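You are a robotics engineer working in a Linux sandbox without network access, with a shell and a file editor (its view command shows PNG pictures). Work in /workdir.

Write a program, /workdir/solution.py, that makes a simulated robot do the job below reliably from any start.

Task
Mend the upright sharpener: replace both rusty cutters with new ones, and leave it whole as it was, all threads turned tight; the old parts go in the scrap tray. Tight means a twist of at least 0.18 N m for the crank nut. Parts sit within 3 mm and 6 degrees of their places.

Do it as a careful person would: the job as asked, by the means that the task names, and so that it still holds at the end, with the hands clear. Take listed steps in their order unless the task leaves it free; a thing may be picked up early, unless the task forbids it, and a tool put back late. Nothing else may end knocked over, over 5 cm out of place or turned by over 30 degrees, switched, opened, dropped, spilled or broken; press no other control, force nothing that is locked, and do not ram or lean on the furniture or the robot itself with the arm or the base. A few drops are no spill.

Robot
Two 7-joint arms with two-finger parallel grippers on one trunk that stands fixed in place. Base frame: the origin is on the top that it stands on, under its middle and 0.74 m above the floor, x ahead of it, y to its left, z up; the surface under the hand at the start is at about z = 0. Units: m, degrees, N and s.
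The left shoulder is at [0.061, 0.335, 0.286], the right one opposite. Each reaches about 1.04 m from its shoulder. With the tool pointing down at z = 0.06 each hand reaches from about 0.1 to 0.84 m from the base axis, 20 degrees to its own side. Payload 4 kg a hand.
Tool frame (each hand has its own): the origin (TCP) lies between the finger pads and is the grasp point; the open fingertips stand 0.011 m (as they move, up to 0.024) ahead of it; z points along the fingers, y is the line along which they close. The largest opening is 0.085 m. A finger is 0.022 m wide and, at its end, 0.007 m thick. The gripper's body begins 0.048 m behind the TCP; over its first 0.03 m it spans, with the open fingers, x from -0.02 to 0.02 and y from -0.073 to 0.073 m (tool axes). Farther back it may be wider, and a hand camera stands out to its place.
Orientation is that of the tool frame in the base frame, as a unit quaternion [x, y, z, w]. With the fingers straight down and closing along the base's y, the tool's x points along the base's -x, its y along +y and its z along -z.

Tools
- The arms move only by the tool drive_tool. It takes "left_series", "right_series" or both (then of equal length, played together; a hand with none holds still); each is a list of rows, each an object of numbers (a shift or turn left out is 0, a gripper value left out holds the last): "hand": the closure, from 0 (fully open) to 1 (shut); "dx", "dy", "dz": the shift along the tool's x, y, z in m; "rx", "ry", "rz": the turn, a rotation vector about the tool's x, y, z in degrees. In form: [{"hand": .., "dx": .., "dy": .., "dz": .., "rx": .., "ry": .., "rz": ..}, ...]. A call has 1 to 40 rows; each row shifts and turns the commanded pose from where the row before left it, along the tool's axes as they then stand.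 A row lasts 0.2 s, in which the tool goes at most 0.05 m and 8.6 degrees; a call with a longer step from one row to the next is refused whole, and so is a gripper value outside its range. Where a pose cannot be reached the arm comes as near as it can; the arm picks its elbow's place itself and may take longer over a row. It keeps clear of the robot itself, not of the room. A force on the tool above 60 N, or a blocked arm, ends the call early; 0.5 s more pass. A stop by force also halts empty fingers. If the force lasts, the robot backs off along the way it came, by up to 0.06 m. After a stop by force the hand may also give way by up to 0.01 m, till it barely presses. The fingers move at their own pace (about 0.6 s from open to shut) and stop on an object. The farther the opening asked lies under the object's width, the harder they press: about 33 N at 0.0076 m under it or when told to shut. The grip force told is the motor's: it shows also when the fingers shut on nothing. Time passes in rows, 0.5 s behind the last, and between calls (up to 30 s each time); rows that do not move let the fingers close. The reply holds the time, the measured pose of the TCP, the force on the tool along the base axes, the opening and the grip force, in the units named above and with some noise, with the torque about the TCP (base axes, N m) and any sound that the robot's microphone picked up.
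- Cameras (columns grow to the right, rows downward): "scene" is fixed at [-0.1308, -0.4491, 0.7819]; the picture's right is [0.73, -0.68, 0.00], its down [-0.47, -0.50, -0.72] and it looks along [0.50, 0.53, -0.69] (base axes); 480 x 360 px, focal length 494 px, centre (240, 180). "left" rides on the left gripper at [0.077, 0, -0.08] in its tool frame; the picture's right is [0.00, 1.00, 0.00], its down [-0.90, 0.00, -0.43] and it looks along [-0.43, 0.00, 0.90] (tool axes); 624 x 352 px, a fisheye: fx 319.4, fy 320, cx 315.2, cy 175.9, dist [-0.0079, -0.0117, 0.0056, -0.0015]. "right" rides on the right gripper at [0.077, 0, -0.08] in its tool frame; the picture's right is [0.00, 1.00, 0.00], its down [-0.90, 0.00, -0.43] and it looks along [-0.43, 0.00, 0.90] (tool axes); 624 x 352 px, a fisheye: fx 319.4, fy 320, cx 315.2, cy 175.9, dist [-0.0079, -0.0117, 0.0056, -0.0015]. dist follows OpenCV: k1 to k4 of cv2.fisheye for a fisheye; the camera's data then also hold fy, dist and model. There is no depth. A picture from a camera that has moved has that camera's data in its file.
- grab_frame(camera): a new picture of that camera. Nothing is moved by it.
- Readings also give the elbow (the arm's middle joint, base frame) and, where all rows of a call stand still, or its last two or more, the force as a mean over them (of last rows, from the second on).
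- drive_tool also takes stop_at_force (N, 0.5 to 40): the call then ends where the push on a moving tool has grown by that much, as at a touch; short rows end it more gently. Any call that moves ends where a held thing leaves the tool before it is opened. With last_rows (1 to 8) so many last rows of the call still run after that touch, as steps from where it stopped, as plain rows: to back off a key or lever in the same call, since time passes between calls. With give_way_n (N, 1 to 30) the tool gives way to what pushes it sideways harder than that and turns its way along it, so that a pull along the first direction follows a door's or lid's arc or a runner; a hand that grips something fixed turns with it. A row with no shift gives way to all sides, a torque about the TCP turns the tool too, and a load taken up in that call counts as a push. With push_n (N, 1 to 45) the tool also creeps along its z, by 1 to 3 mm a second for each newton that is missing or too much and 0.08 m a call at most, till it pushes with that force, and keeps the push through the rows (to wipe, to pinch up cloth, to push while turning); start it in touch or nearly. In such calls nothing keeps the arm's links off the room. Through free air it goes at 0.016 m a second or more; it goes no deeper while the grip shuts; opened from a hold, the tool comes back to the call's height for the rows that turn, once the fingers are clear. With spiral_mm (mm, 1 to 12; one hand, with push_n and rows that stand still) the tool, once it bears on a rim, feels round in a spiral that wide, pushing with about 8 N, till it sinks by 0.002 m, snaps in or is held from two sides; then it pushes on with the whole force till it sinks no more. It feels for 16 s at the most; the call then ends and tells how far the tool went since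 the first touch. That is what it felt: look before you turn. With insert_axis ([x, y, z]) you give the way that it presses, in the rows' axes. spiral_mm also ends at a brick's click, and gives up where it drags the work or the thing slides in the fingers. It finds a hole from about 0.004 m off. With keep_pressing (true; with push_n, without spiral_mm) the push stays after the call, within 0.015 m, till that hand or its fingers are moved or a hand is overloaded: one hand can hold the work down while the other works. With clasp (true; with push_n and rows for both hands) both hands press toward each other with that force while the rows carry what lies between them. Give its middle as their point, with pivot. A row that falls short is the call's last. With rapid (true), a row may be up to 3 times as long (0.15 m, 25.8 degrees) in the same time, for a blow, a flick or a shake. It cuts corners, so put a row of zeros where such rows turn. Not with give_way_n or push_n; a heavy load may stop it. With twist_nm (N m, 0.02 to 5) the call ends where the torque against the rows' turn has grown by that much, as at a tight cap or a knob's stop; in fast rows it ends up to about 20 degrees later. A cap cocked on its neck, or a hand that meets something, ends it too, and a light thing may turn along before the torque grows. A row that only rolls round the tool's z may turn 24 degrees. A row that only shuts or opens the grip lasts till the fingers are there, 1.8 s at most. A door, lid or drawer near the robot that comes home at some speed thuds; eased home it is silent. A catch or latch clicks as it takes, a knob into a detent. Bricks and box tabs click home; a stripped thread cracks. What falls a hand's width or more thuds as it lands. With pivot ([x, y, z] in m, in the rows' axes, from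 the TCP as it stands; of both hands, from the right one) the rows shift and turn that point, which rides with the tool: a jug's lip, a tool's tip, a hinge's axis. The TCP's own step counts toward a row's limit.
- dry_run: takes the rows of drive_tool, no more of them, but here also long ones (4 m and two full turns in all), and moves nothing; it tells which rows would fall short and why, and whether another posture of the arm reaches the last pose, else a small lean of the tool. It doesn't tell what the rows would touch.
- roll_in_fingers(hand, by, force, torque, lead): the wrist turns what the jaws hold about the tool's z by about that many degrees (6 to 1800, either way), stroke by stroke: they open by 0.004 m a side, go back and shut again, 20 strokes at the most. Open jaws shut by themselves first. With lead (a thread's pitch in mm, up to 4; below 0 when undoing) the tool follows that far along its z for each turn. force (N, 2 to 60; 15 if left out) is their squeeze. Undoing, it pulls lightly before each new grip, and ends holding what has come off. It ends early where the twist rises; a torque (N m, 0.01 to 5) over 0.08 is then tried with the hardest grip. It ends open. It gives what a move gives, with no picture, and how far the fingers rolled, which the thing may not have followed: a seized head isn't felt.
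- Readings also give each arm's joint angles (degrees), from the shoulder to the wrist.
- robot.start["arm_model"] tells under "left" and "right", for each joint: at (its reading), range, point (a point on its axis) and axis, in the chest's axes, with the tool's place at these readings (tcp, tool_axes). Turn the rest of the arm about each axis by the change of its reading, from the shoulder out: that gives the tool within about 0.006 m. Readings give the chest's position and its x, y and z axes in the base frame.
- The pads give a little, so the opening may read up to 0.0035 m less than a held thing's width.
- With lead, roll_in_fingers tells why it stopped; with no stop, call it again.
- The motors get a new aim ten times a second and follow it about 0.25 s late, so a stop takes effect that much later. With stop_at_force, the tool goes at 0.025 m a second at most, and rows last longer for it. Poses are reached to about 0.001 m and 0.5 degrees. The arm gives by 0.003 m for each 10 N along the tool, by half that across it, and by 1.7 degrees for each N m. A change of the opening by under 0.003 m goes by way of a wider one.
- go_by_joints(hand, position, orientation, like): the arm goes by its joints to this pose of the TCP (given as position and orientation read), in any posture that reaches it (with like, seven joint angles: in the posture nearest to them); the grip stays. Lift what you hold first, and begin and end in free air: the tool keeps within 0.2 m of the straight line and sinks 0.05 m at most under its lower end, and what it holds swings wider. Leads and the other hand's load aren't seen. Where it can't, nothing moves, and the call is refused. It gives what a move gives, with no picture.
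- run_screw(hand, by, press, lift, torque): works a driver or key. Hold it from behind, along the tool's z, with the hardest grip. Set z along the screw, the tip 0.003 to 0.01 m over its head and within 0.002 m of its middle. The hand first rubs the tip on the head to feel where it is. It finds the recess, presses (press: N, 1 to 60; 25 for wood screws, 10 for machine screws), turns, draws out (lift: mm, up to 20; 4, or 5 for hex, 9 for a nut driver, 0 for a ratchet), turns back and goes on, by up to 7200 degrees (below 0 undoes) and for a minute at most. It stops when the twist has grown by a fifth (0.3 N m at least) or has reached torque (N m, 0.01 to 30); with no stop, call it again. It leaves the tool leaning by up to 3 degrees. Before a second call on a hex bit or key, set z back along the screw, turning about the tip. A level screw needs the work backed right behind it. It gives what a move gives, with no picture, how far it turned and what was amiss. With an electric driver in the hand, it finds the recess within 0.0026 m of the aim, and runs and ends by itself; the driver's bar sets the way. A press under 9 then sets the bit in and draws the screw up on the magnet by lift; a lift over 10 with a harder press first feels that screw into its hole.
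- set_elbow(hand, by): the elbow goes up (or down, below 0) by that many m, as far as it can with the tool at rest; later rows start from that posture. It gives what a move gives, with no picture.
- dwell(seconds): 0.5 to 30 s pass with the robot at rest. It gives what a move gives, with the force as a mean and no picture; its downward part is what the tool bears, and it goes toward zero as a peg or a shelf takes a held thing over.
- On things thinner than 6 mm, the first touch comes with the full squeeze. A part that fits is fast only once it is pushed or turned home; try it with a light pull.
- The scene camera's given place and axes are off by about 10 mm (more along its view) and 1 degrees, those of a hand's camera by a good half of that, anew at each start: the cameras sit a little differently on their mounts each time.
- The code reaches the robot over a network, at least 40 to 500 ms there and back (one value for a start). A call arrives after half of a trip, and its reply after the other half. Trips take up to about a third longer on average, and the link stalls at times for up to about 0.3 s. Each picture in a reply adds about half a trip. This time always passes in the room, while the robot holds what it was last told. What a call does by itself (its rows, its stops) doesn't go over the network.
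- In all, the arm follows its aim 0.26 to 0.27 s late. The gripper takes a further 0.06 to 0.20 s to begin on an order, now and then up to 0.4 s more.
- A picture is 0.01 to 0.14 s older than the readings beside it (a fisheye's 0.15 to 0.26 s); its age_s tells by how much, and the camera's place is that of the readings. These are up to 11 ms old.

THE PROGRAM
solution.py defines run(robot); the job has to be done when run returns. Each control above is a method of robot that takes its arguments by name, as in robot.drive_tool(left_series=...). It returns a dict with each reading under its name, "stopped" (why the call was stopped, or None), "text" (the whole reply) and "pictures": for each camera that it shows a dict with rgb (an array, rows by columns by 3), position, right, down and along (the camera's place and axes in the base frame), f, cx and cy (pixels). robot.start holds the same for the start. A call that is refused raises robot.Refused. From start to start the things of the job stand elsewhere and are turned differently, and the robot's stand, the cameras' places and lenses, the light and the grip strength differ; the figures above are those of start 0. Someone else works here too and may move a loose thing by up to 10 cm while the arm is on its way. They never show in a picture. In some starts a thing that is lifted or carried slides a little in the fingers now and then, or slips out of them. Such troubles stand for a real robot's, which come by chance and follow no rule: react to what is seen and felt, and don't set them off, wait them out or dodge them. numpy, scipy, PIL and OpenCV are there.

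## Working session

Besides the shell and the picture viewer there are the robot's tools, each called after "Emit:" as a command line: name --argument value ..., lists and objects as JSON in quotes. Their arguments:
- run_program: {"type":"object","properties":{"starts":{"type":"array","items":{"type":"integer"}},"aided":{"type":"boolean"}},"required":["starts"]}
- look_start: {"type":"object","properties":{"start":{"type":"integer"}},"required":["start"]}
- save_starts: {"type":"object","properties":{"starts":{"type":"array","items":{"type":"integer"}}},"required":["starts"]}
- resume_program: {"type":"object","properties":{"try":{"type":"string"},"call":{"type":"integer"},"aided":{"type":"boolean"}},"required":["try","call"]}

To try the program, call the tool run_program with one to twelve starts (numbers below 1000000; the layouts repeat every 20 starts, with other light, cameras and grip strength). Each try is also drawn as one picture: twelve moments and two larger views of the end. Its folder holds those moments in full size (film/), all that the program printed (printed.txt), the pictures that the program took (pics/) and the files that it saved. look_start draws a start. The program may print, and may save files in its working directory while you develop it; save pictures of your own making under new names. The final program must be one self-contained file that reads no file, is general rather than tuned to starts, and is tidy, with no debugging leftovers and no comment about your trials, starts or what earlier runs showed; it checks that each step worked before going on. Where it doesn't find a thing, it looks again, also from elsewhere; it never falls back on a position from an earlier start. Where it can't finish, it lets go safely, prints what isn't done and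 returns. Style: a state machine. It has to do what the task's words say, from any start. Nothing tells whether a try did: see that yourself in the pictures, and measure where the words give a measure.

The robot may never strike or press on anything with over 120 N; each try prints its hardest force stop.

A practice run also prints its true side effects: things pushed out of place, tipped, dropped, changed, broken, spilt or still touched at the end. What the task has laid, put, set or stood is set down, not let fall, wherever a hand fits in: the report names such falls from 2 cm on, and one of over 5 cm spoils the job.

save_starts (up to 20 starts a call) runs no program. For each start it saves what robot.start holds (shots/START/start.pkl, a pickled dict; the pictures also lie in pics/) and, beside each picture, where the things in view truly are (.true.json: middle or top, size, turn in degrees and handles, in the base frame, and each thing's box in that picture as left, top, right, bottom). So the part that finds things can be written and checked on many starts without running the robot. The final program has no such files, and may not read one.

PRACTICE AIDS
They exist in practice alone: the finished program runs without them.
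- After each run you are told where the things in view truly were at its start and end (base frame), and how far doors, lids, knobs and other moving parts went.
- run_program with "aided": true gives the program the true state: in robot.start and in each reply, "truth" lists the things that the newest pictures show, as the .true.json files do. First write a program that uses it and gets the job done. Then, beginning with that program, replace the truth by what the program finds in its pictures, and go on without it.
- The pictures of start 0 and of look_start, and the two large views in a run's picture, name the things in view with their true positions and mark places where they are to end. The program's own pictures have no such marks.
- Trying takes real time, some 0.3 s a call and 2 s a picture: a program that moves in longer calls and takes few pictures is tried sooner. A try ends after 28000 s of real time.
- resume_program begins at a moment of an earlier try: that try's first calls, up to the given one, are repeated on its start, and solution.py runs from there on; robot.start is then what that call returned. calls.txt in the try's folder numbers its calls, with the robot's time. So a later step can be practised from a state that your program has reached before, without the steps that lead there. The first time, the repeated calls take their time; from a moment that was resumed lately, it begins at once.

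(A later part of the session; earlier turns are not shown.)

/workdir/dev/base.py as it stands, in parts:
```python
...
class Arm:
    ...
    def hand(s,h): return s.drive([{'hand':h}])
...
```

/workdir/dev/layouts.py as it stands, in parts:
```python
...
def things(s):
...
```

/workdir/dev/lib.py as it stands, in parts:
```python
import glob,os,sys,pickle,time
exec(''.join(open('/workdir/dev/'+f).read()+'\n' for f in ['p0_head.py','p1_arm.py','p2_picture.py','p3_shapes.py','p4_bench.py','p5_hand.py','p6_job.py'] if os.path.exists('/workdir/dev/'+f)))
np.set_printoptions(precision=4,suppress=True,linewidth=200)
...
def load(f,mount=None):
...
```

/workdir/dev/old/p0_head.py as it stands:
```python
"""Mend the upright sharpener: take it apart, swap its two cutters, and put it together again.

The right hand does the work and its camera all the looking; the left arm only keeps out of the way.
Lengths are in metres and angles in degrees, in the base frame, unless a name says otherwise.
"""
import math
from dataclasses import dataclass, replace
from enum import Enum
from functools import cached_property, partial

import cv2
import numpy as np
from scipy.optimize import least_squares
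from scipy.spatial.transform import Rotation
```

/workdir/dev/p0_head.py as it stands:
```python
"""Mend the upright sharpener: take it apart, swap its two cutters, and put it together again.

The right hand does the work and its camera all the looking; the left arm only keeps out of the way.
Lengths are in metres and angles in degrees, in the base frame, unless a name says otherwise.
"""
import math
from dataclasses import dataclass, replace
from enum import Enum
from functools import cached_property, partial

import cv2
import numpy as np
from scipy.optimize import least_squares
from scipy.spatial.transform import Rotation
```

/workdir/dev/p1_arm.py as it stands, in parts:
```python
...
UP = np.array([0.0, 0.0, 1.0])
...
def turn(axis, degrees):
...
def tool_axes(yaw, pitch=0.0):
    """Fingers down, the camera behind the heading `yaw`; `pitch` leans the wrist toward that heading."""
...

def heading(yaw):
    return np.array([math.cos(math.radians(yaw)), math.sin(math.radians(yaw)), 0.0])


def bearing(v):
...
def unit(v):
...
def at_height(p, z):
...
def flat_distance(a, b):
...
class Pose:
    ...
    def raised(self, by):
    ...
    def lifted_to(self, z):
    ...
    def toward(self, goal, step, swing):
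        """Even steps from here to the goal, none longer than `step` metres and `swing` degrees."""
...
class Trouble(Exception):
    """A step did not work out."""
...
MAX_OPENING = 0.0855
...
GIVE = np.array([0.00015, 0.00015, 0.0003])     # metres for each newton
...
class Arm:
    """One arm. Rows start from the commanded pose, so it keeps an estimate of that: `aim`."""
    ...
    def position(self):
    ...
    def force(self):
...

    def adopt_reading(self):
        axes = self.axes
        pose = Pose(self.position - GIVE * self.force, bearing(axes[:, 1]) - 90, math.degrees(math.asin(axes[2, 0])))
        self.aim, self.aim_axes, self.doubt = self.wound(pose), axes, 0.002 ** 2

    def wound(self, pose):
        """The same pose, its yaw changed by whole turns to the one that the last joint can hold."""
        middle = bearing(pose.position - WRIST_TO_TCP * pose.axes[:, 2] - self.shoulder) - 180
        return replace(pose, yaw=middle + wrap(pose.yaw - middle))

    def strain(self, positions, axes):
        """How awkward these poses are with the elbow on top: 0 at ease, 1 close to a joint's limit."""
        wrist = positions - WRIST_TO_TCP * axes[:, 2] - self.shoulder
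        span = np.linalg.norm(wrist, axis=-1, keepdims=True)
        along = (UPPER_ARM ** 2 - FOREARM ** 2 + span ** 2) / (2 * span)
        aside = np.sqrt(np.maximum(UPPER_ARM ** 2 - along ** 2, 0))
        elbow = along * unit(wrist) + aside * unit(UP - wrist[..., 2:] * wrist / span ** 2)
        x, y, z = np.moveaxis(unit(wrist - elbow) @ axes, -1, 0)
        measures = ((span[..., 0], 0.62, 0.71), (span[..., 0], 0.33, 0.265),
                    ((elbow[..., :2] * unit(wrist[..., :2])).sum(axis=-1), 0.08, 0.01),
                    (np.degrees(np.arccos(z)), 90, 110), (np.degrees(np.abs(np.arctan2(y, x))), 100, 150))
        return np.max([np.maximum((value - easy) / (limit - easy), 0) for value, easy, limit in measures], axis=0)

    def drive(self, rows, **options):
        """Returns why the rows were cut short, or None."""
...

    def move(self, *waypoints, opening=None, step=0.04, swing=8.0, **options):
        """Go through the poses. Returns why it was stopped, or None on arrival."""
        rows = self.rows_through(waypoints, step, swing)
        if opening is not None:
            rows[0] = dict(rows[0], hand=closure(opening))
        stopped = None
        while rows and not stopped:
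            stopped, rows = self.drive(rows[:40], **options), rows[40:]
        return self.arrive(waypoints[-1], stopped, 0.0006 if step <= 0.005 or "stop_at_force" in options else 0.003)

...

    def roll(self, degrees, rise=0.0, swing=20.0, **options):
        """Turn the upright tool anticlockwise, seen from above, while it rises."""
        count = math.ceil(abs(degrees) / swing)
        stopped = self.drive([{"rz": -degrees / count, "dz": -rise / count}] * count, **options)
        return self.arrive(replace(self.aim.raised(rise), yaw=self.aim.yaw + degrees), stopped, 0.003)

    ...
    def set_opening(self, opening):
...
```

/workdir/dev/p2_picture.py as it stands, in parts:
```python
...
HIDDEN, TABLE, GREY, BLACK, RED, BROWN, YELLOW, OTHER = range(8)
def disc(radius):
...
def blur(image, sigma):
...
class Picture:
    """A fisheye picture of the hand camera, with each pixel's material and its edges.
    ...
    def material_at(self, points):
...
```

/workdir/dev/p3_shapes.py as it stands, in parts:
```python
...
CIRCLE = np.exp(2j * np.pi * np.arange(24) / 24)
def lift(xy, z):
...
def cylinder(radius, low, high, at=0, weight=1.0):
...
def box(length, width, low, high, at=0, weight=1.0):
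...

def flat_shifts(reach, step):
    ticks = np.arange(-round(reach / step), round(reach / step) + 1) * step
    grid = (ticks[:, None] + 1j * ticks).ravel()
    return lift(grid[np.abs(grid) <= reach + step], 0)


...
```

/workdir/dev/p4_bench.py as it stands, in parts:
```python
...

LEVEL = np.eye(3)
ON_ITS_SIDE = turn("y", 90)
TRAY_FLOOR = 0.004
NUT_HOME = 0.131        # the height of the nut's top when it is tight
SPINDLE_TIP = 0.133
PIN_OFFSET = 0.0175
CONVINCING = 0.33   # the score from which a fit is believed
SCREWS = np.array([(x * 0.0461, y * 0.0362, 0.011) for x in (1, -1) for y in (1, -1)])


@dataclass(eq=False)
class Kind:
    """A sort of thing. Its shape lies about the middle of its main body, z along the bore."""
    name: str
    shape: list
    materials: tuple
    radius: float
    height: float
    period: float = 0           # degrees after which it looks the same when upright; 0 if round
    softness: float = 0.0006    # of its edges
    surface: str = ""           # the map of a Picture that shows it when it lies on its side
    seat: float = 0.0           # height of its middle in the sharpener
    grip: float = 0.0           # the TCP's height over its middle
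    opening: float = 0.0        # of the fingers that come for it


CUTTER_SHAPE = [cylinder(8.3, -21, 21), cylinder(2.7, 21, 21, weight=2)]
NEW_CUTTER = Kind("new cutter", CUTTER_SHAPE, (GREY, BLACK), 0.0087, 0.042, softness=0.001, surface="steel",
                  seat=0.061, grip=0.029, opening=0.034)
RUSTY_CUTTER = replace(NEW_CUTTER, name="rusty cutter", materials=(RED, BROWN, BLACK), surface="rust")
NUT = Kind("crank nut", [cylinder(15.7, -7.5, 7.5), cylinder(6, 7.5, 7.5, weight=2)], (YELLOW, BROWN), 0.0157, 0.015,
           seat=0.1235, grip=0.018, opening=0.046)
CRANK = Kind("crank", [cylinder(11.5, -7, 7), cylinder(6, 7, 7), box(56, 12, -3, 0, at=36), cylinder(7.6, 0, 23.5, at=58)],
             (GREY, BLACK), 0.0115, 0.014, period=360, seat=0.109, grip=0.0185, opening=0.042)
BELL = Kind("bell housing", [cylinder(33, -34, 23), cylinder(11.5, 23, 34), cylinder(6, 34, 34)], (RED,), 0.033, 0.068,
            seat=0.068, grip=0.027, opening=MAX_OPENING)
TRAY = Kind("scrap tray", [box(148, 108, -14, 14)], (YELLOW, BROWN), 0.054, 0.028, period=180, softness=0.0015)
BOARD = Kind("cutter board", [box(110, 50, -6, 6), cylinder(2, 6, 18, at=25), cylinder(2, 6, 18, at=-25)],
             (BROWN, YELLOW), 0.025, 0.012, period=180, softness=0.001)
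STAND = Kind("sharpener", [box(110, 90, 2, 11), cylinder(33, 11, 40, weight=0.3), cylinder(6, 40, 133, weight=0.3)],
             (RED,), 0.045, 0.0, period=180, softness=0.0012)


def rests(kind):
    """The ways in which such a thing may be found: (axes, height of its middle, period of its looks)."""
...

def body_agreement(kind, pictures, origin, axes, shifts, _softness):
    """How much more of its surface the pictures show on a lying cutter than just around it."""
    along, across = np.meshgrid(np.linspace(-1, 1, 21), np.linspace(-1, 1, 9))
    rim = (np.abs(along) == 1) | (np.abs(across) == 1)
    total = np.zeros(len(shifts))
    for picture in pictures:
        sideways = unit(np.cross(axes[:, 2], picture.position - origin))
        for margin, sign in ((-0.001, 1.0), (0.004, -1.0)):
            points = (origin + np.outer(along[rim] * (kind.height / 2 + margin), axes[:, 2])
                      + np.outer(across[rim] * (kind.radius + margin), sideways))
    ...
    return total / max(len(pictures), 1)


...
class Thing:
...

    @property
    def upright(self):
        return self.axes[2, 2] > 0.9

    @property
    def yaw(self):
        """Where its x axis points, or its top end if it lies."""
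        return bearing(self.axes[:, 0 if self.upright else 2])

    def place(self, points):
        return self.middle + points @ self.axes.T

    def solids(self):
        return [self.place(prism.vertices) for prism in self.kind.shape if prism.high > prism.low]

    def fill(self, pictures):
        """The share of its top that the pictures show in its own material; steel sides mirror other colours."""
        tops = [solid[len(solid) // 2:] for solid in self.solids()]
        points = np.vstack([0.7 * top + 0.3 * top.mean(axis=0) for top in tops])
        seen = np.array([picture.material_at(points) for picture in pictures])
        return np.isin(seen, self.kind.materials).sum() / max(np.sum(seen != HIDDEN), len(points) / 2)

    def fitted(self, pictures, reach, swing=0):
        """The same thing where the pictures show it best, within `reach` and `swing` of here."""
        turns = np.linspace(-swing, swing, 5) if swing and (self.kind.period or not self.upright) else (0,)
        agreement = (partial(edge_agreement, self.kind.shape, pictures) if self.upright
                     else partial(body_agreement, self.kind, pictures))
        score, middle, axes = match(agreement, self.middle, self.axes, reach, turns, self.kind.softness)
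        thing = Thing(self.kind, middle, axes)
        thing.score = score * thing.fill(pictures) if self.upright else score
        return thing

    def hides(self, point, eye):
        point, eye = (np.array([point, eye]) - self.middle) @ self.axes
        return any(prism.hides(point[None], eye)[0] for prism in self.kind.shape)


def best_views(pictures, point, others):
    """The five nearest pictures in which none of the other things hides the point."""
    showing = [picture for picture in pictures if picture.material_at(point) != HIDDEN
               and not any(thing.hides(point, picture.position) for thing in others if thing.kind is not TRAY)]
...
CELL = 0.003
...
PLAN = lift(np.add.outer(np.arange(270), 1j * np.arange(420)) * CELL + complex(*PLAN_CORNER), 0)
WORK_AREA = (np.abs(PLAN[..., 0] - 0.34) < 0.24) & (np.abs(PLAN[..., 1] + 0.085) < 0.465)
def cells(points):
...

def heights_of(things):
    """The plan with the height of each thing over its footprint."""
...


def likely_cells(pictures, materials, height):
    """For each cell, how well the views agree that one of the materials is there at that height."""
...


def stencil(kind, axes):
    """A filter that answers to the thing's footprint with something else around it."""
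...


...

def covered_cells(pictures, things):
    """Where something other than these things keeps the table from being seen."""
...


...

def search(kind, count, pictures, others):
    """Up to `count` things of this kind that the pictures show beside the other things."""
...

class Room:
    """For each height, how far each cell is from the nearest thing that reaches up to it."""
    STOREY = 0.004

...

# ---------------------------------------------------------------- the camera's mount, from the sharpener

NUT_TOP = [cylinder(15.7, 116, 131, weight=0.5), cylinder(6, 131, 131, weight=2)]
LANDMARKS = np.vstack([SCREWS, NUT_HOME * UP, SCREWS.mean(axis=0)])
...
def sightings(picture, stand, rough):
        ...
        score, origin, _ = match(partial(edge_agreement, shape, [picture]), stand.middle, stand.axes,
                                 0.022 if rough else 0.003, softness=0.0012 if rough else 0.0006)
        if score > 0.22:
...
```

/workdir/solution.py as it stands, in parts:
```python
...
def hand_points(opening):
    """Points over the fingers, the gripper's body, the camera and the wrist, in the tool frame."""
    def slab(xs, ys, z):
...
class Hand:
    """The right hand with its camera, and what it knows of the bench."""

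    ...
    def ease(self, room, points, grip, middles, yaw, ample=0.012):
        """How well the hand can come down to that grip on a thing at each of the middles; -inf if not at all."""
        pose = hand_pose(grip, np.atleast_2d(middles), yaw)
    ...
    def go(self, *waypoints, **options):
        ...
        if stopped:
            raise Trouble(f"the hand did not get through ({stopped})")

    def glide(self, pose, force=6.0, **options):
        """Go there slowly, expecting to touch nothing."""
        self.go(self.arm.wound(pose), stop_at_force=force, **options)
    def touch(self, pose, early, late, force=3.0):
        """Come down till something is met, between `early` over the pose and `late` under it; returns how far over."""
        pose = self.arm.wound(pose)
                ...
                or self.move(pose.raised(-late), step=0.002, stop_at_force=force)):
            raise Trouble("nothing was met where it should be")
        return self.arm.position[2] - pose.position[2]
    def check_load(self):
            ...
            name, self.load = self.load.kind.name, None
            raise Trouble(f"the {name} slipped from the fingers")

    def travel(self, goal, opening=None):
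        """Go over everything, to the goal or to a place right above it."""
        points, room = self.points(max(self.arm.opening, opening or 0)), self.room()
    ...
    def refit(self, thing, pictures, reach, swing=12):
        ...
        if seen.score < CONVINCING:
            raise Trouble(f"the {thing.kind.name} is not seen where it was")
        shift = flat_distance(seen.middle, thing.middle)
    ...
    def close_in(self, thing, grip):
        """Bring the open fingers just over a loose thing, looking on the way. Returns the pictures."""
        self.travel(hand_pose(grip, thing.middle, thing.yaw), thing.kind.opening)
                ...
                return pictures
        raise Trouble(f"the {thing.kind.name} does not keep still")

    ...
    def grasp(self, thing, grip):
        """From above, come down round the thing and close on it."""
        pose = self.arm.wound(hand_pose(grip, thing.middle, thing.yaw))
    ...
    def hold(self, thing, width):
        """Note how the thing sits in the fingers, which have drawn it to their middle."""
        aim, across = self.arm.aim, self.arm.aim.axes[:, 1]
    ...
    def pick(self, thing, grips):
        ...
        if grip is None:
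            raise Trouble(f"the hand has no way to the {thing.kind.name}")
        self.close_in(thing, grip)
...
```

```bash
cd /workdir/dev && python3 - <<'P'
import re
def sub(path, old, new, count=1):
    s=open(path).read(); assert old in s,(path,old[:60]); open(path,'w').write(s.replace(old,new,count))
def between(path, a, b, new):
    s=open(path).read(); i=s.index(a); k=s.index(b,i) if b else len(s); open(path,'w').write(s[:i]+new+s[k:])

# ---- p1
sub('p1_arm.py','''def heading(yaw):''','''def yaw_and_pitch(axes):
    return bearing(axes[:, 1]) - 90, math.degrees(math.asin(axes[2, 0]))


def heading(yaw):''')
between('p1_arm.py','    def adopt_reading','    def wound','''    def adopt_reading(self):
        pose = Pose(self.position - GIVE * self.force, *yaw_and_pitch(self.axes))
        self.aim, self.aim_axes, self.doubt = self.wound(pose), self.axes, 0.002 ** 2

''')
between('p1_arm.py','        measures = (','        return np.max','''        sideways_lean = max(yaw_and_pitch(axes)[1] - 22, 0) * (1 + unit(wrist[..., :2]) @ np.cross(axes[:, 1], UP)[:2]) / 2
        measures = ((span[..., 0], 0.62, 0.71), (span[..., 0], 0.33, 0.265), (sideways_lean, 3, 9),
                    ((elbow[..., :2] * unit(wrist[..., :2])).sum(axis=-1), 0.08, 0.01),
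                    (np.degrees(np.arccos(z)), 90, 110), (np.degrees(np.abs(np.arctan2(y, x))), 100, 150))
''')
sub('p1_arm.py','''"""How awkward these poses are with the elbow on top: 0 at ease, 1 close to a joint's limit."""''','''"""How awkward these poses are: 0 at ease, 1 close to a joint's limit or where the elbow would sink."""''')
sub('p1_arm.py','''swing=20.0, **options):
        """Turn the upright tool anticlockwise, seen from above, while it rises."""''','''swing=8.0, **options):
        """Turn the upright tool anticlockwise, seen from above, while it rises. Faster rows would fling the elbow."""''')

# ---- p3
between('p3_shapes.py','def flat_shifts',None,'''def shifts_within(reach, step, rise):
    ticks = np.arange(-round(reach / step), round(reach / step) + 1) * step
    grid = (ticks[:, None] + 1j * ticks).ravel()
    return lift(grid[np.abs(grid) <= reach + step, None], five_steps(rise)).reshape(-1, 3)


def five_steps(limit):
    return np.unique(np.linspace(-limit, limit, 5))


def match(agreement, origin, axes, reach, softness, swing=0.0, rise=0.0, tilt=0.0):
    """Slide, turn, raise and tilt a pose by so much till `agreement` is highest. Returns (that value, origin, axes)."""
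    coarse = max(softness, reach / 25, rise / 4)
    for span, step, share in ((reach, coarse, 1), (2 * coarse, coarse / 2, 1 / 4), (coarse / 2, 0.00015, 1 / 12)):
        shifts = shifts_within(span, step, share * rise)
        for axis, limit in [("z", swing)] + [("x", tilt), ("y", tilt)] * bool(tilt):
            tried = [turn(axis, angle) @ axes for angle in five_steps(share * limit)]
            scores = np.array([agreement(origin, pose, shifts, max(softness, step)) for pose in tried])
            i, k = np.unravel_index(scores.argmax(), scores.shape)
            origin, axes = origin + shifts[k], tried[i]
    return scores[i, k], origin, axes
''')

# ---- p4
between('p4_bench.py','LEVEL = np.eye','def body_agreement','''TRAY_FLOOR = 0.004
NUT_HOME = 0.131        # the height of the nut's top when it is tight
SPINDLE_TIP = 0.133
PIN_OFFSET = 0.0175
CONVINCING, CERTAIN = 0.33, 0.45    # scores of a fit
SCREWS = np.array([(x * 0.0461, y * 0.0362, 0.011) for x in (1, -1) for y in (1, -1)])
ALL_ROUND, IN_LINE, CROSSWISE = range(-180, 180, 15), (0, 180), (-90, 90)


@dataclass
class Hold:
    """Where the pads may close on a thing, in its own frame and in millimetres, and at which yaws of the hand."""
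    point: tuple
    width: float
    yaws: tuple = (0,)


@dataclass(eq=False)
class Rest:
    """A way for a thing to lie. At yaw 0 it is spun about its bore, tipped toward +x, then leant about x."""
    holds: list                 # from above, the best first
    period: float = 360         # degrees after which it looks the same; 0 if round
    angles: tuple = (0, 0, 0)   # spin, tip, lean
    roll_over: Hold = None      # by which the wrist swings it on

    @cached_property
    def axes(self):
        return turn("zyx", self.angles)


@dataclass(eq=False)
class Kind:
    """A sort of thing. Its shape lies about the middle of its main body, z along the bore."""
    name: str
    shape: list
    materials: tuple
    radius: float
    height: float
    rests: list                 # upright, then on its side, then upside down
    softness: float = 0.0006    # of its edges
    surface: str = ""           # the map of a Picture that shows it when it lies on its side
    seat: float = 0.0           # height of its middle in the sharpener
    hollow: Prism = None


NEW_CUTTER = Kind(
    "new cutter", [cylinder(8.3, -21, 21), cylinder(2.7, 21, 21, weight=2)], (GREY, BLACK), 0.0087, 0.042,
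    [Rest([Hold((0, 0, 14.5), 17.4, ALL_ROUND)], 0),
     Rest([Hold((0, 0, z), 17.4, IN_LINE) for z in (0, -8, 8)], 180, (0, 90, 0), Hold((0, 0, 4), 17.4))],
    softness=0.001, surface="steel", seat=0.061)
RUSTY_CUTTER = replace(NEW_CUTTER, name="rusty cutter", materials=(RED, BROWN, BLACK), surface="rust")
NUT = Kind(
    "crank nut", [cylinder(15.7, -7.5, 7.5), cylinder(6, 7.5, 7.5, weight=2), cylinder(6, -7.5, -7.5, weight=2)],
    (YELLOW, BROWN), 0.0157, 0.015,
    [Rest([Hold((0, 0, 4.7), 31.4, ALL_ROUND)], 0),
     Rest([Hold((0, 0, 0), 15, CROSSWISE), Hold((0, 0, 0), 31.4, IN_LINE)], 180, (0, 90, 0), Hold((0, 0, 8.5), 31.4))],
    seat=0.1235)
KNOB = Hold((58, 0, 15.5), 15.2, ALL_ROUND)
CRANK = Kind(
    "crank", [cylinder(11.5, -7, 7), cylinder(6, 7, 7), box(56, 12, -3, 0, at=36), cylinder(7.6, 0, 23.5, at=58)],
    (GREY, BLACK), 0.0115, 0.014,
    [Rest([Hold((0, 0, 4.5), 23, (0, -30, 30, -150, 150, 180)), KNOB]),
     *(Rest([replace(KNOB, yaws=IN_LINE), Hold((31, 0, -1.5), 3, CROSSWISE)], 360, (spin, 90, lean), KNOB)
       for spin, lean in ((90, -4), (-90, 4))),
     Rest([Hold((0, 0, 0), 23, CROSSWISE)], 360, (90, 180, 15), Hold((27, 0, 6), 77))],
    seat=0.109)
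BELL = Kind(
    "bell housing", [cylinder(33, -34, 23), cylinder(11.5, 23, 34), cylinder(6, 34, 34)], (RED,), 0.033, 0.068,
    [Rest([Hold((0, 0, 19.7), 66, ALL_ROUND), Hold((0, 0, 35), 23, ALL_ROUND)], 0),
     *(Rest([Hold((0, 0, z), 66, IN_LINE)], 360, (0, tip, 0), Hold((0, 0, z), 66)) for tip, z in ((90, 0), (153, -10), (180, -10)))],
    seat=0.068)
FLAT = [Rest([], 180)]
TRAY = Kind("scrap tray", [box(148, 108, -14, 14)], (YELLOW, BROWN), 0.054, 0.028, FLAT, softness=0.0015,
            hollow=box(134, 94, -14, -10))
BOARD = Kind("cutter board", [box(110, 50, -6, 6), cylinder(2, 6, 18, at=25), cylinder(2, 6, 18, at=-25)],
             (BROWN, YELLOW), 0.025, 0.012, FLAT, softness=0.001)
STAND = Kind("sharpener", [box(110, 90, 2, 11), cylinder(33, 11, 40, weight=0.3), cylinder(6, 40, 133, weight=0.3)],
             (RED,), 0.045, 0.0, FLAT, softness=0.0012)
FLOORS = {NEW_CUTTER: (0.0, BOARD.height), RUSTY_CUTTER: (0.0, TRAY_FLOOR)}


''')
between('p4_bench.py','    @property\n    def upright','    def hides(self, point, eye):\n        point, eye','''    @property
    def rest(self):
        return max(self.kind.rests, key=lambda rest: rest.axes[2] @ self.axes[2])

    @property
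    def upright(self):
        return self.rest is self.kind.rests[0]

    @property
    def yaw(self):
        return bearing(self.axes @ self.rest.axes[0])

    @property
    def depth(self):
        """How far its lowest point lies under its middle."""
        return self.middle[2] - np.vstack(self.solids())[:, 2].min()

    def moved(self, middle, yaw):
        return Thing(self.kind, middle, turn("z", yaw - self.yaw) @ self.axes)

    def place(self, points):
        return self.middle + points @ self.axes.T

    def solids(self):
        return [self.place(prism.vertices) for prism in self.kind.shape if prism.high > prism.low]

    def fill(self, pictures):
        """The share of its top that the pictures show in its own material; steel sides mirror other colours."""
        tops = [solid[np.argsort(solid[:, 2])[len(solid) // 2:]] for solid in self.solids()]
        points = np.vstack([0.7 * top + 0.3 * top.mean(axis=0) for top in tops])
        seen = np.array([picture.material_at(points) for picture in pictures])
        return np.isin(seen, self.kind.materials).sum() / max(np.sum(seen != HIDDEN), len(points) / 2)

    def fitted(self, pictures, reach, swing=0.0, **freedom):
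        """The same thing where the pictures show it best; the limits are those of `match`."""
        by_surface = self.kind.surface and not self.upright
        agreement = partial(body_agreement, self.kind, pictures) if by_surface else partial(edge_agreement, self.kind.shape, pictures)
        score, middle, axes = match(agreement, self.middle, self.axes, reach, self.kind.softness,
                                    swing if self.rest.period else 0.0, **freedom)
        thing = Thing(self.kind, middle, axes)
        thing.score = score if by_surface else score * thing.fill(pictures)
        return thing

''')
between('p4_bench.py','def heights_of','def likely_cells','''def footprint(solid):
    mask = np.zeros(PLAN.shape[:2], np.uint8)
    return cv2.fillConvexPoly(mask, cv2.convexHull(cells(solid)[:, ::-1].copy()), 1) > 0


def heights_of(things):
    """The plan with the height of each thing over its footprint."""
    heights = np.zeros(PLAN.shape[:2], np.float32)
    for thing in things:
        layer = np.max([footprint(solid) * solid[:, 2].max() for solid in thing.solids()], axis=0)
        if thing.kind.hollow:
            layer[footprint(thing.place(thing.kind.hollow.vertices))] = TRAY_FLOOR
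        np.maximum(heights, layer, out=heights)
    return heights


''')
between('p4_bench.py','def stencil','def covered_cells','''def stencil(thing):
    """A filter that answers to the thing's footprint with something else around it."""
    mask = heights_of([replace(thing, middle=PLAN[45, 45] + UP)])[:91, :91] > 0
    inner, near, far = (cv2.dilate(mask.astype(np.float32), disc(radius)) for radius in (0, 2, 5))
    return inner / inner.sum() - 0.8 * (far - near) / (far - near).sum()


def guesses(model, likely, weight, count):
    """Things like the model where the likely cells have their footprint, the likeliest first."""
    poses = [model.moved(model.middle, yaw) for yaw in range(0, model.rest.period or 1, 15)]
    answers = np.array([cv2.filter2D(likely, -1, stencil(pose)) * weight for pose in poses])
    for _ in range(count):
        pose, i, k = np.unravel_index(answers.argmax(), answers.shape)
        if answers[pose, i, k] < 0.15:
            return
        answers[:, np.linalg.norm(PLAN - PLAN[i, k], axis=2) < 2 * model.kind.radius] = 0
        yield replace(poses[pose], middle=PLAN[i, k] + model.middle)


''')
between('p4_bench.py','def search','class Room','''def best_apart(things, count):
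    chosen = []
    for thing in sorted(things, key=lambda thing: -thing.score):
        if all(flat_distance(thing.middle, other.middle) > 1.9 * thing.kind.radius for other in chosen):
            chosen.append(thing)
    return chosen[:count]


def search(kind, count, pictures, others):
    """Up to `count` things of this kind that the pictures show beside the other things."""
    too_wide = cv2.morphologyEx(covered_cells(pictures, others), cv2.MORPH_OPEN, disc(round(kind.radius / CELL) + 6))
    area = WORK_AREA & (too_wide == 0) & (heights_of(others) < 0.03)
    found = []
    for rest, floor in itertools.product(kind.rests, FLOORS.get(kind, (0.0,))):
        depth = Thing(kind, np.zeros(3), rest.axes).depth
        model = Thing(kind, (floor + depth) * UP, rest.axes)
        likely = likely_cells(pictures, kind.materials, floor + depth * (1.7 if model.upright else 1))
        found += [guess.fitted(best_views(pictures, guess.middle, others), 0.004 + kind.radius / 5, 10)
                  for guess in guesses(model, likely, area, 2 + 3 * count)]
    if kind.seat and sum(thing.score > CERTAIN for thing in best_apart(found, count)) < count:
        found += [propped_up(thing, pictures, others) for thing in sorted(found, key=lambda thing: -thing.score)[:10]]
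    return [thing for thing in best_apart(found, count) if thing.score > CONVINCING]


def propped_up(thing, pictures, others):
    """The thing fitted at any height and tilt, as when it lies on another; that freedom costs some score."""
    views = best_views(pictures, thing.middle, others)
    thing = replace(thing, middle=thing.middle + 0.007 * UP)
    for reach, rise, tilt in ((0.008, 0.008, 14), (0.002, 0.003, 5)):
        thing = thing.fitted(views, reach, tilt, rise=rise, tilt=tilt)
    thing.score -= 0.08
    return thing


def sharpener_guesses(pictures):
    """Red plates with something red high over their middle."""
    tall = blur(likely_cells(pictures, STAND.materials, BELL.seat), 4)
    plate = likely_cells(pictures, STAND.materials, SCREWS[0, 2])
    return guesses(Thing(STAND, np.zeros(3), np.eye(3)), plate, WORK_AREA * tall, 3)


''')
between('p4_bench.py','    STOREY = 0.004','\n\n# ---------------------------------------------------------------- the camera','''    STOREY = 0.002

    def __init__(self, heights):
        self.gaps = CELL * np.array([cv2.distanceTransform((heights <= z).astype(np.uint8), cv2.DIST_L2, 3).clip(0, 99)
                                     for z in np.arange(0, 0.3, self.STOREY) + 0.0001])

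    def clearance(self, points):
        """The least gap of each set of points."""
        index = np.concatenate([(points[..., 2:] / self.STOREY).astype(np.int32), cells(points)], axis=-1)
        return self.gaps[tuple(np.moveaxis(index.clip(0, np.array(self.gaps.shape) - 1), -1, 0))].min(axis=-1)
''')
sub('p4_bench.py','''0.022 if rough else 0.003, softness=0.0012 if rough else 0.0006)''','''*((0.022, 0.0012) if rough else (0.003, 0.0006)))''')
sub('p0_head.py','import math','import itertools\nimport math')
P
python3 -c "
from scipy.spatial.transform import Rotation as R
import numpy as np
np.set_printoptions(precision=2,suppress=True)
for a in ((90,90,-4),(-90,90,4),(90,180,15)): print(a, R.from_euler('zyx',a,degrees=True).as_matrix()@np.array([58,0,0]), R.from_euler('zyx',a,degrees=True).as_matrix()@np.array([50,0,23.5]), R.from_euler('zyx',a,degrees=True).as_matrix()@np.array([-11.5,0,7]))"
```

```text
(90, 90, -4) [-0.   57.86 -4.05] [23.5  49.88 -3.49] [  7.   -11.47   0.8 ]
(-90, 90, 4) [ -0.   -57.86  -4.05] [ 23.5  -49.88  -3.49] [ 7.   11.47  0.8 ]
(90, 180, 15) [-0.   56.02 15.01] [-0.   54.38 -9.76] [ 0.   -9.3  -9.74]
```

```bash
cd /workdir/dev && cat > ed.py <<'P'
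def sub(path, old, new, count=1):
    s=open(path).read(); assert old in s,(path,old[:60]); open(path,'w').write(s.replace(old,new,count))
def between(path, a, b, new):
    s=open(path).read(); i=s.index(a); k=s.index(b,i) if b else len(s); open(path,'w').write(s[:i]+new+s[k:])
P
cat > p5_hand.py <<'P'
# ---------------------------------------------------------------- grips

PAD_TO_TIP = 0.009          # from the middle of what the pads hold to the fingertips
TRAVEL_HEIGHT = 0.150       # all that is carried stays above this
HOVER = 0.040               # the fingers clear a thing when they are this far over their grip
LEAN, STEEP = 22.0, 55.0


def tip_reach(opening):
    """How far the fingertips stand ahead of the TCP."""
    return 0.024 - 0.013 * (opening / MAX_OPENING) ** 2


def hand_points(opening):
    """Points over the fingers, the gripper's body, the camera and the wrist, in the tool frame."""
    def slab(xs, ys, z):
        return lift(np.add.outer(xs, 1j * np.asarray(ys)).ravel(), z)

    tip, inner = tip_reach(opening), opening / 2
    parts = [slab((-0.011, 0, 0.011), np.outer((1, -1), (inner, inner + thick / 2, min(inner + thick, 0.073))).ravel(), tip - back)
             for back, thick in ((0, 0.008), (0.008, 0.012), (0.018, 0.016), (0.031, 0.025), (0.043, 0.034), (0.054, 0.048))]
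    parts += [slab(np.linspace(-0.02, 0.02, 4), np.linspace(-0.073, 0.073, 13), -0.044)]
    parts += [slab(np.linspace(0.045, 0.105, 6), np.linspace(-0.045, 0.045, 8), z) for z in (-0.056, -0.13)]
    parts += [lift(radius * CIRCLE, z) for radius, z in ((0.045, -0.074), (0.05, -0.13), (0.06, -0.17), (0.08, -0.23), (0.08, -0.31))]
    return np.vstack(parts)


@dataclass
class Grip(Pose):
    """The hand's pose relative to a thing whose middle is the origin and whose yaw is 0."""
    width: float = 0.0

    @property
    def opening(self):
        return min(self.width + 0.017, MAX_OPENING)

    def at(self, middle, yaw):
        return Pose(middle + turn("z", yaw) @ self.position, yaw + self.yaw, self.pitch)

    def on(self, thing):
        return self.at(thing.middle, thing.yaw)


def grip_at(thing, hold, yaw, pitch):
    """Brings the pads to the hold, or as near as the floor under the thing lets the fingertips come."""
    across, _, ahead = tool_axes(yaw, pitch).T
    tip = turn("z", -thing.yaw) @ thing.axes @ hold.point / 1000 + PAD_TO_TIP * ahead
    tip[2] = max(tip[2], 0.0025 + 0.011 * abs(across[2]) - thing.depth)
    return Grip(tip - tip_reach(hold.width / 1000) * ahead, yaw, pitch, hold.width / 1000)


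def usual_grip(thing, yaw=0.0, pitch=0.0):
    """The grip in which an upright part is taken out and put in; for one that is not, the grip to roll it over."""
    if thing.upright:
        return grip_at(thing, thing.rest.holds[0], yaw, pitch)
    return grip_at(thing, thing.rest.roll_over, 0.0, STEEP)


def grips_for(thing, lean=0.0):
    """The ways to take a loose thing from above, each with a cost."""
    return [(grip_at(thing, hold, yaw, pitch).raised(higher),
             1.5 * (rank + abs(pitch - lean) / LEAN) + 400 * higher + abs(yaw) / (120 if thing.rest.period and thing.upright else 900))
            for rank, hold in enumerate(thing.rest.holds) for yaw in hold.yaws for pitch in (0, -LEAN, LEAN) for higher in (0, 0.003)]


@dataclass
class Load:
    """What the hand holds, with its middle at the origin and its yaw 0, and how."""
    thing: Thing
    grip: Grip

    @property
    def name(self):
        return self.thing.kind.name

    def points(self):
        return (np.vstack(self.thing.solids())[::3] + 0.001 * UP - self.grip.position) @ self.grip.axes

    def rolled_over(self):
        """The same hold once the wrist has swung the thing from its side upright, or from its head on to its side."""
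        kind, rest = self.thing.kind, self.thing.rest
        swing = kind.rests[int(rest.angles[1] > 90)].axes @ rest.axes.T
        grip = Grip(swing @ self.grip.position, *yaw_and_pitch(swing @ self.grip.axes), self.grip.width)
        return Load(replace(self.thing, axes=swing @ self.thing.axes), grip)


# ---------------------------------------------------------------- the working hand

class Hand:
    """The right hand with its camera, and what it knows of the bench."""

    def __init__(self, robot):
        self.robot, self.arm = robot, Arm(robot, "right")
        self.mount = np.zeros(6)
        self.things, self.load = [], None
        self.clutter = np.zeros(PLAN.shape[:2], np.float32)

    # ---- planning

    def room(self, *without):
        heights = np.maximum(self.clutter, heights_of([thing for thing in self.things if thing not in without]))
        for side in (1, -1):
            heights[np.linalg.norm((PLAN - self.arm.shoulder * (1, side, 1))[..., :2], axis=2) < 0.06] = 1.0
        return Room(heights)

    def points(self, opening):
        return np.vstack([hand_points(opening)] + ([self.load.points()] if self.load else []))

    @staticmethod
    def travel_level(points, axes):
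        return TRAVEL_HEIGHT - (points @ axes[2]).min()

    def ease(self, room, grip, middles, yaw, ample=0.012, load=None):
        """How well the hand can come down to that grip on a thing at each of the middles; -inf if not at all."""
        points = np.vstack([hand_points(grip.opening)] + ([load.points()] if load else []))
        pose = grip.at(np.atleast_2d(middles), yaw)
        over = pose.position * (1, 1, 0) + self.travel_level(points, pose.axes) * UP
        strain = np.maximum(self.arm.strain(pose.position, pose.axes), self.arm.strain(over, pose.axes))
        gap = room.clearance(pose.position[:, None] + points @ pose.axes.T)
        return np.where((strain < 1) & (gap > 0.002), 4 * np.minimum(gap / ample, 1) - strain, -np.inf)

    def best_grip(self, thing, lean=0.0):
        room, grips = self.room(thing), grips_for(thing, lean)
        merits = [self.ease(room, grip, thing.middle, thing.yaw)[0] - cost for grip, cost in grips]
        if not np.isfinite(max(merits)):
            raise Trouble(f"the hand has no way to the {thing.kind.name}")
        return grips[int(np.argmax(merits))][0]

    def best_site(self, room, spots, yaws, next_grip=None, costs=0.0):
        """The load where it can be set down best, and taken again with `next_grip`."""
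        merits = np.array([self.ease(room, self.load.grip, spots, yaw, 0.025, self.load)
                           + (self.ease(room, next_grip, spots, yaw, 0.025) if next_grip else 0) for yaw in yaws]) - costs
        if not np.isfinite(merits).any():
            raise Trouble(f"there is no room for the {self.load.name}")
        i, k = np.unravel_index(merits.argmax(), merits.shape)
        return self.load.thing.moved(spots[k], yaws[i])

    # ---- moving

    def move(self, *waypoints, **options):
        stopped = self.arm.move(*waypoints, **options)
        self.check_load()
        return stopped

    def go(self, *waypoints, **options):
        stopped = self.move(*waypoints, **options)
        if stopped:
            raise Trouble(f"the hand did not get through ({stopped})")

    def glide(self, pose, force=6.0, **options):
        """Go there slowly, expecting to touch nothing."""
        self.go(self.arm.wound(pose), stop_at_force=force, **options)

    def touch(self, pose, early, late, force=3.0):
        """Come down till something is met, between `early` over the pose and `late` under it; returns how far over."""
        pose = self.arm.wound(pose)
        if not (self.move(pose.raised(early), stop_at_force=force + 2)
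                or self.move(pose.raised(-late), step=0.002, stop_at_force=force)):
            raise Trouble("nothing was met where it should be")
        return self.arm.position[2] - pose.position[2]

    def check_load(self):
        if self.load and self.arm.opening < max(self.load.grip.width - 0.006, 0.0005):
            name, self.load = self.load.name, None
            raise Trouble(f"the {name} slipped from the fingers")

    def travel(self, goal, opening=None):
        """Go over everything, to the goal or to a place right above it."""
        points, room = self.points(max(self.arm.opening, opening or 0)), self.room()
        start, goal = self.arm.aim, self.arm.wound(goal)
        start, goal = (pose.lifted_to(max(pose.position[2], self.travel_level(points, pose.axes))) for pose in (start, goal))

        def cost(route):
            poses = [pose for first, last in zip(route, route[1:]) for pose in first.toward(last, 0.02, 15)]
            gap = min(room.clearance(pose.position + points @ pose.axes.T) for pose in poses)
            strain = max(self.arm.strain(pose.position, pose.axes) for pose in poses)
            return max(strain, 0.5) + 0.01 * len(poses) + 5 * route[0].position[2] + 3 * (gap < 0.015)

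        corners = ([], [replace(goal, position=start.position)], [replace(start, position=goal.position)])
        route = min(([pose.raised(extra) for pose in (start, *corner, goal)] for extra in (0, 0.06) for corner in corners), key=cost)
        if route[0].position[2] > self.arm.aim.position[2] + 0.002:
            self.go(route[0])
        self.go(*route[1:], goal, opening=opening)

    # ---- looking

    def look(self):
        self.arm.drive([{}])
        self.check_load()
        shot = self.robot.grab_frame(camera=self.arm.side)["pictures"][self.arm.side]
        return Picture(shot, self.arm.opening, self.mount)

    def refit(self, thing, pictures, reach, swing=12):
        """Correct a known thing's pose by the pictures. Returns by how much."""
        seen = thing.fitted(pictures, reach, swing)
        if seen.score < CONVINCING:
            raise Trouble(f"the {thing.kind.name} is not seen where it was")
        shift = flat_distance(seen.middle, thing.middle)
        thing.middle, thing.axes = seen.middle, seen.axes
        return shift

    def close_in(self, thing, grip):
        """Bring the open fingers just over a loose thing, looking on the way. Returns the pictures."""
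        self.travel(grip.on(thing), grip.opening)
        pictures = [self.look()]
        self.refit(thing, pictures, 0.012)
        for _ in range(3):
            self.glide(grip.on(thing).raised(HOVER))
            pictures.append(self.look())
            if self.refit(thing, pictures[-1:], 0.006, 6) < 0.003:
                return pictures
        raise Trouble(f"the {thing.kind.name} does not keep still")

    # ---- taking and putting

    def squeeze(self, grip, name):
        if not max(grip.width - 0.005, 0.0005) < self.arm.set_opening(0) < grip.width + 0.003:
            self.arm.set_opening(grip.opening)
            raise Trouble(f"the fingers did not close on the {name}")

    def grasp(self, thing, grip):
        """From above, come down round the thing and close on it."""
        pose = self.arm.wound(grip.on(thing))
        if flat_distance(pose.position, self.arm.aim.position) > 0.001:
            self.glide(pose.lifted_to(self.arm.aim.position[2]))
        self.glide(pose, force=4.0)
        self.squeeze(grip, thing.kind.name)
        self.hold(thing, grip)

    def hold(self, thing, grip):
        """Note how the thing sits in the fingers, which have drawn it to their middle."""
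        miss, across = self.arm.position - grip.on(thing).position, self.arm.aim.axes[:, 1]
        miss = turn("z", -thing.yaw) @ (miss - (miss @ across) * across)
        self.load = Load(thing.moved(np.zeros(3), 0), replace(grip, position=grip.position + miss))
        self.things.remove(thing)

    def lift_off(self, height):
        self.glide(self.arm.aim.raised(height), force=15.0)

    def pick(self, thing, lean=0.0):
        grip = self.best_grip(thing, lean)
        self.close_in(thing, grip)
        self.grasp(thing, grip)
        self.lift_off(0.02)

    def release(self, thing):
        """Ease off, open and rise clear, leaving the load as this thing."""
        if self.arm.force[2] > 3:
            self.move(self.arm.aim.raised(GIVE[2] * (self.arm.force[2] - 1)), step=0.002)
        grip, self.load = self.load.grip, None
        self.things.append(thing)
        self.arm.set_opening(grip.opening)
        self.glide(self.arm.aim.raised(HOVER))

    def set_down(self, site):
        """Stand the load there and see that it stays, where the camera can tell."""
        pose = self.load.grip.on(site)
        self.travel(pose)
        if self.touch(pose, 0.008, 0.015) > 0.015:
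            raise Trouble(f"something is in the way of the {self.load.name}")
        self.release(site)
        site.axes = turn("z", site.yaw) @ site.rest.axes
        site.middle = at_height(site.middle, site.middle[2] + site.depth - self.load_depth)
        if pose.pitch > -30:
            self.refit(site, [self.look()], 0.008)

    def park(self, near, facing):
        """Set the load down on the bare table, with space around it and within reach of its usual grip."""
        room, thing = self.room(), self.load.thing
        spots = PLAN[::4, ::4][WORK_AREA[::4, ::4]]
        space = room.clearance(spots[:, None]) - thing.kind.radius
        spots, space = spots[space > 0.015], space[space > 0.015]
        yaws = facing + np.arange(-180, 180, 20)
        costs = (np.abs(yaws - facing)[:, None] / 180 + 3 * np.linalg.norm((spots - near)[:, :2], axis=1)
                 + 40 * np.maximum(0.06 - space, 0))
        self.set_down(self.best_site(room, spots + thing.depth * UP, yaws, usual_grip(thing), costs))
P
python3 - <<'P'
exec(open('/workdir/dev/ed.py').read())
sub('/workdir/dev/p5_hand.py','''        self.release(site)
        site.axes = turn("z", site.yaw) @ site.rest.axes
        site.middle = at_height(site.middle, site.middle[2] + site.depth - self.load_depth)
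        if pose.pitch > -30:
            self.refit(site, [self.look()], 0.008)
''','''        thing = site.settled()
        self.release(thing)
        if pose.pitch > -30:
            self.refit(thing, [self.look()], 0.008)
''')
sub('/workdir/dev/p4_bench.py','''    def place(self, points):''','''    def settled(self):
        """As it comes to rest on a level floor under its lowest point."""
        level = replace(self, axes=turn("z", self.yaw) @ self.rest.axes)
        return replace(level, middle=self.middle + (level.depth - self.depth) * UP)

    def place(self, points):''')
P
```

```text
(no output)
```

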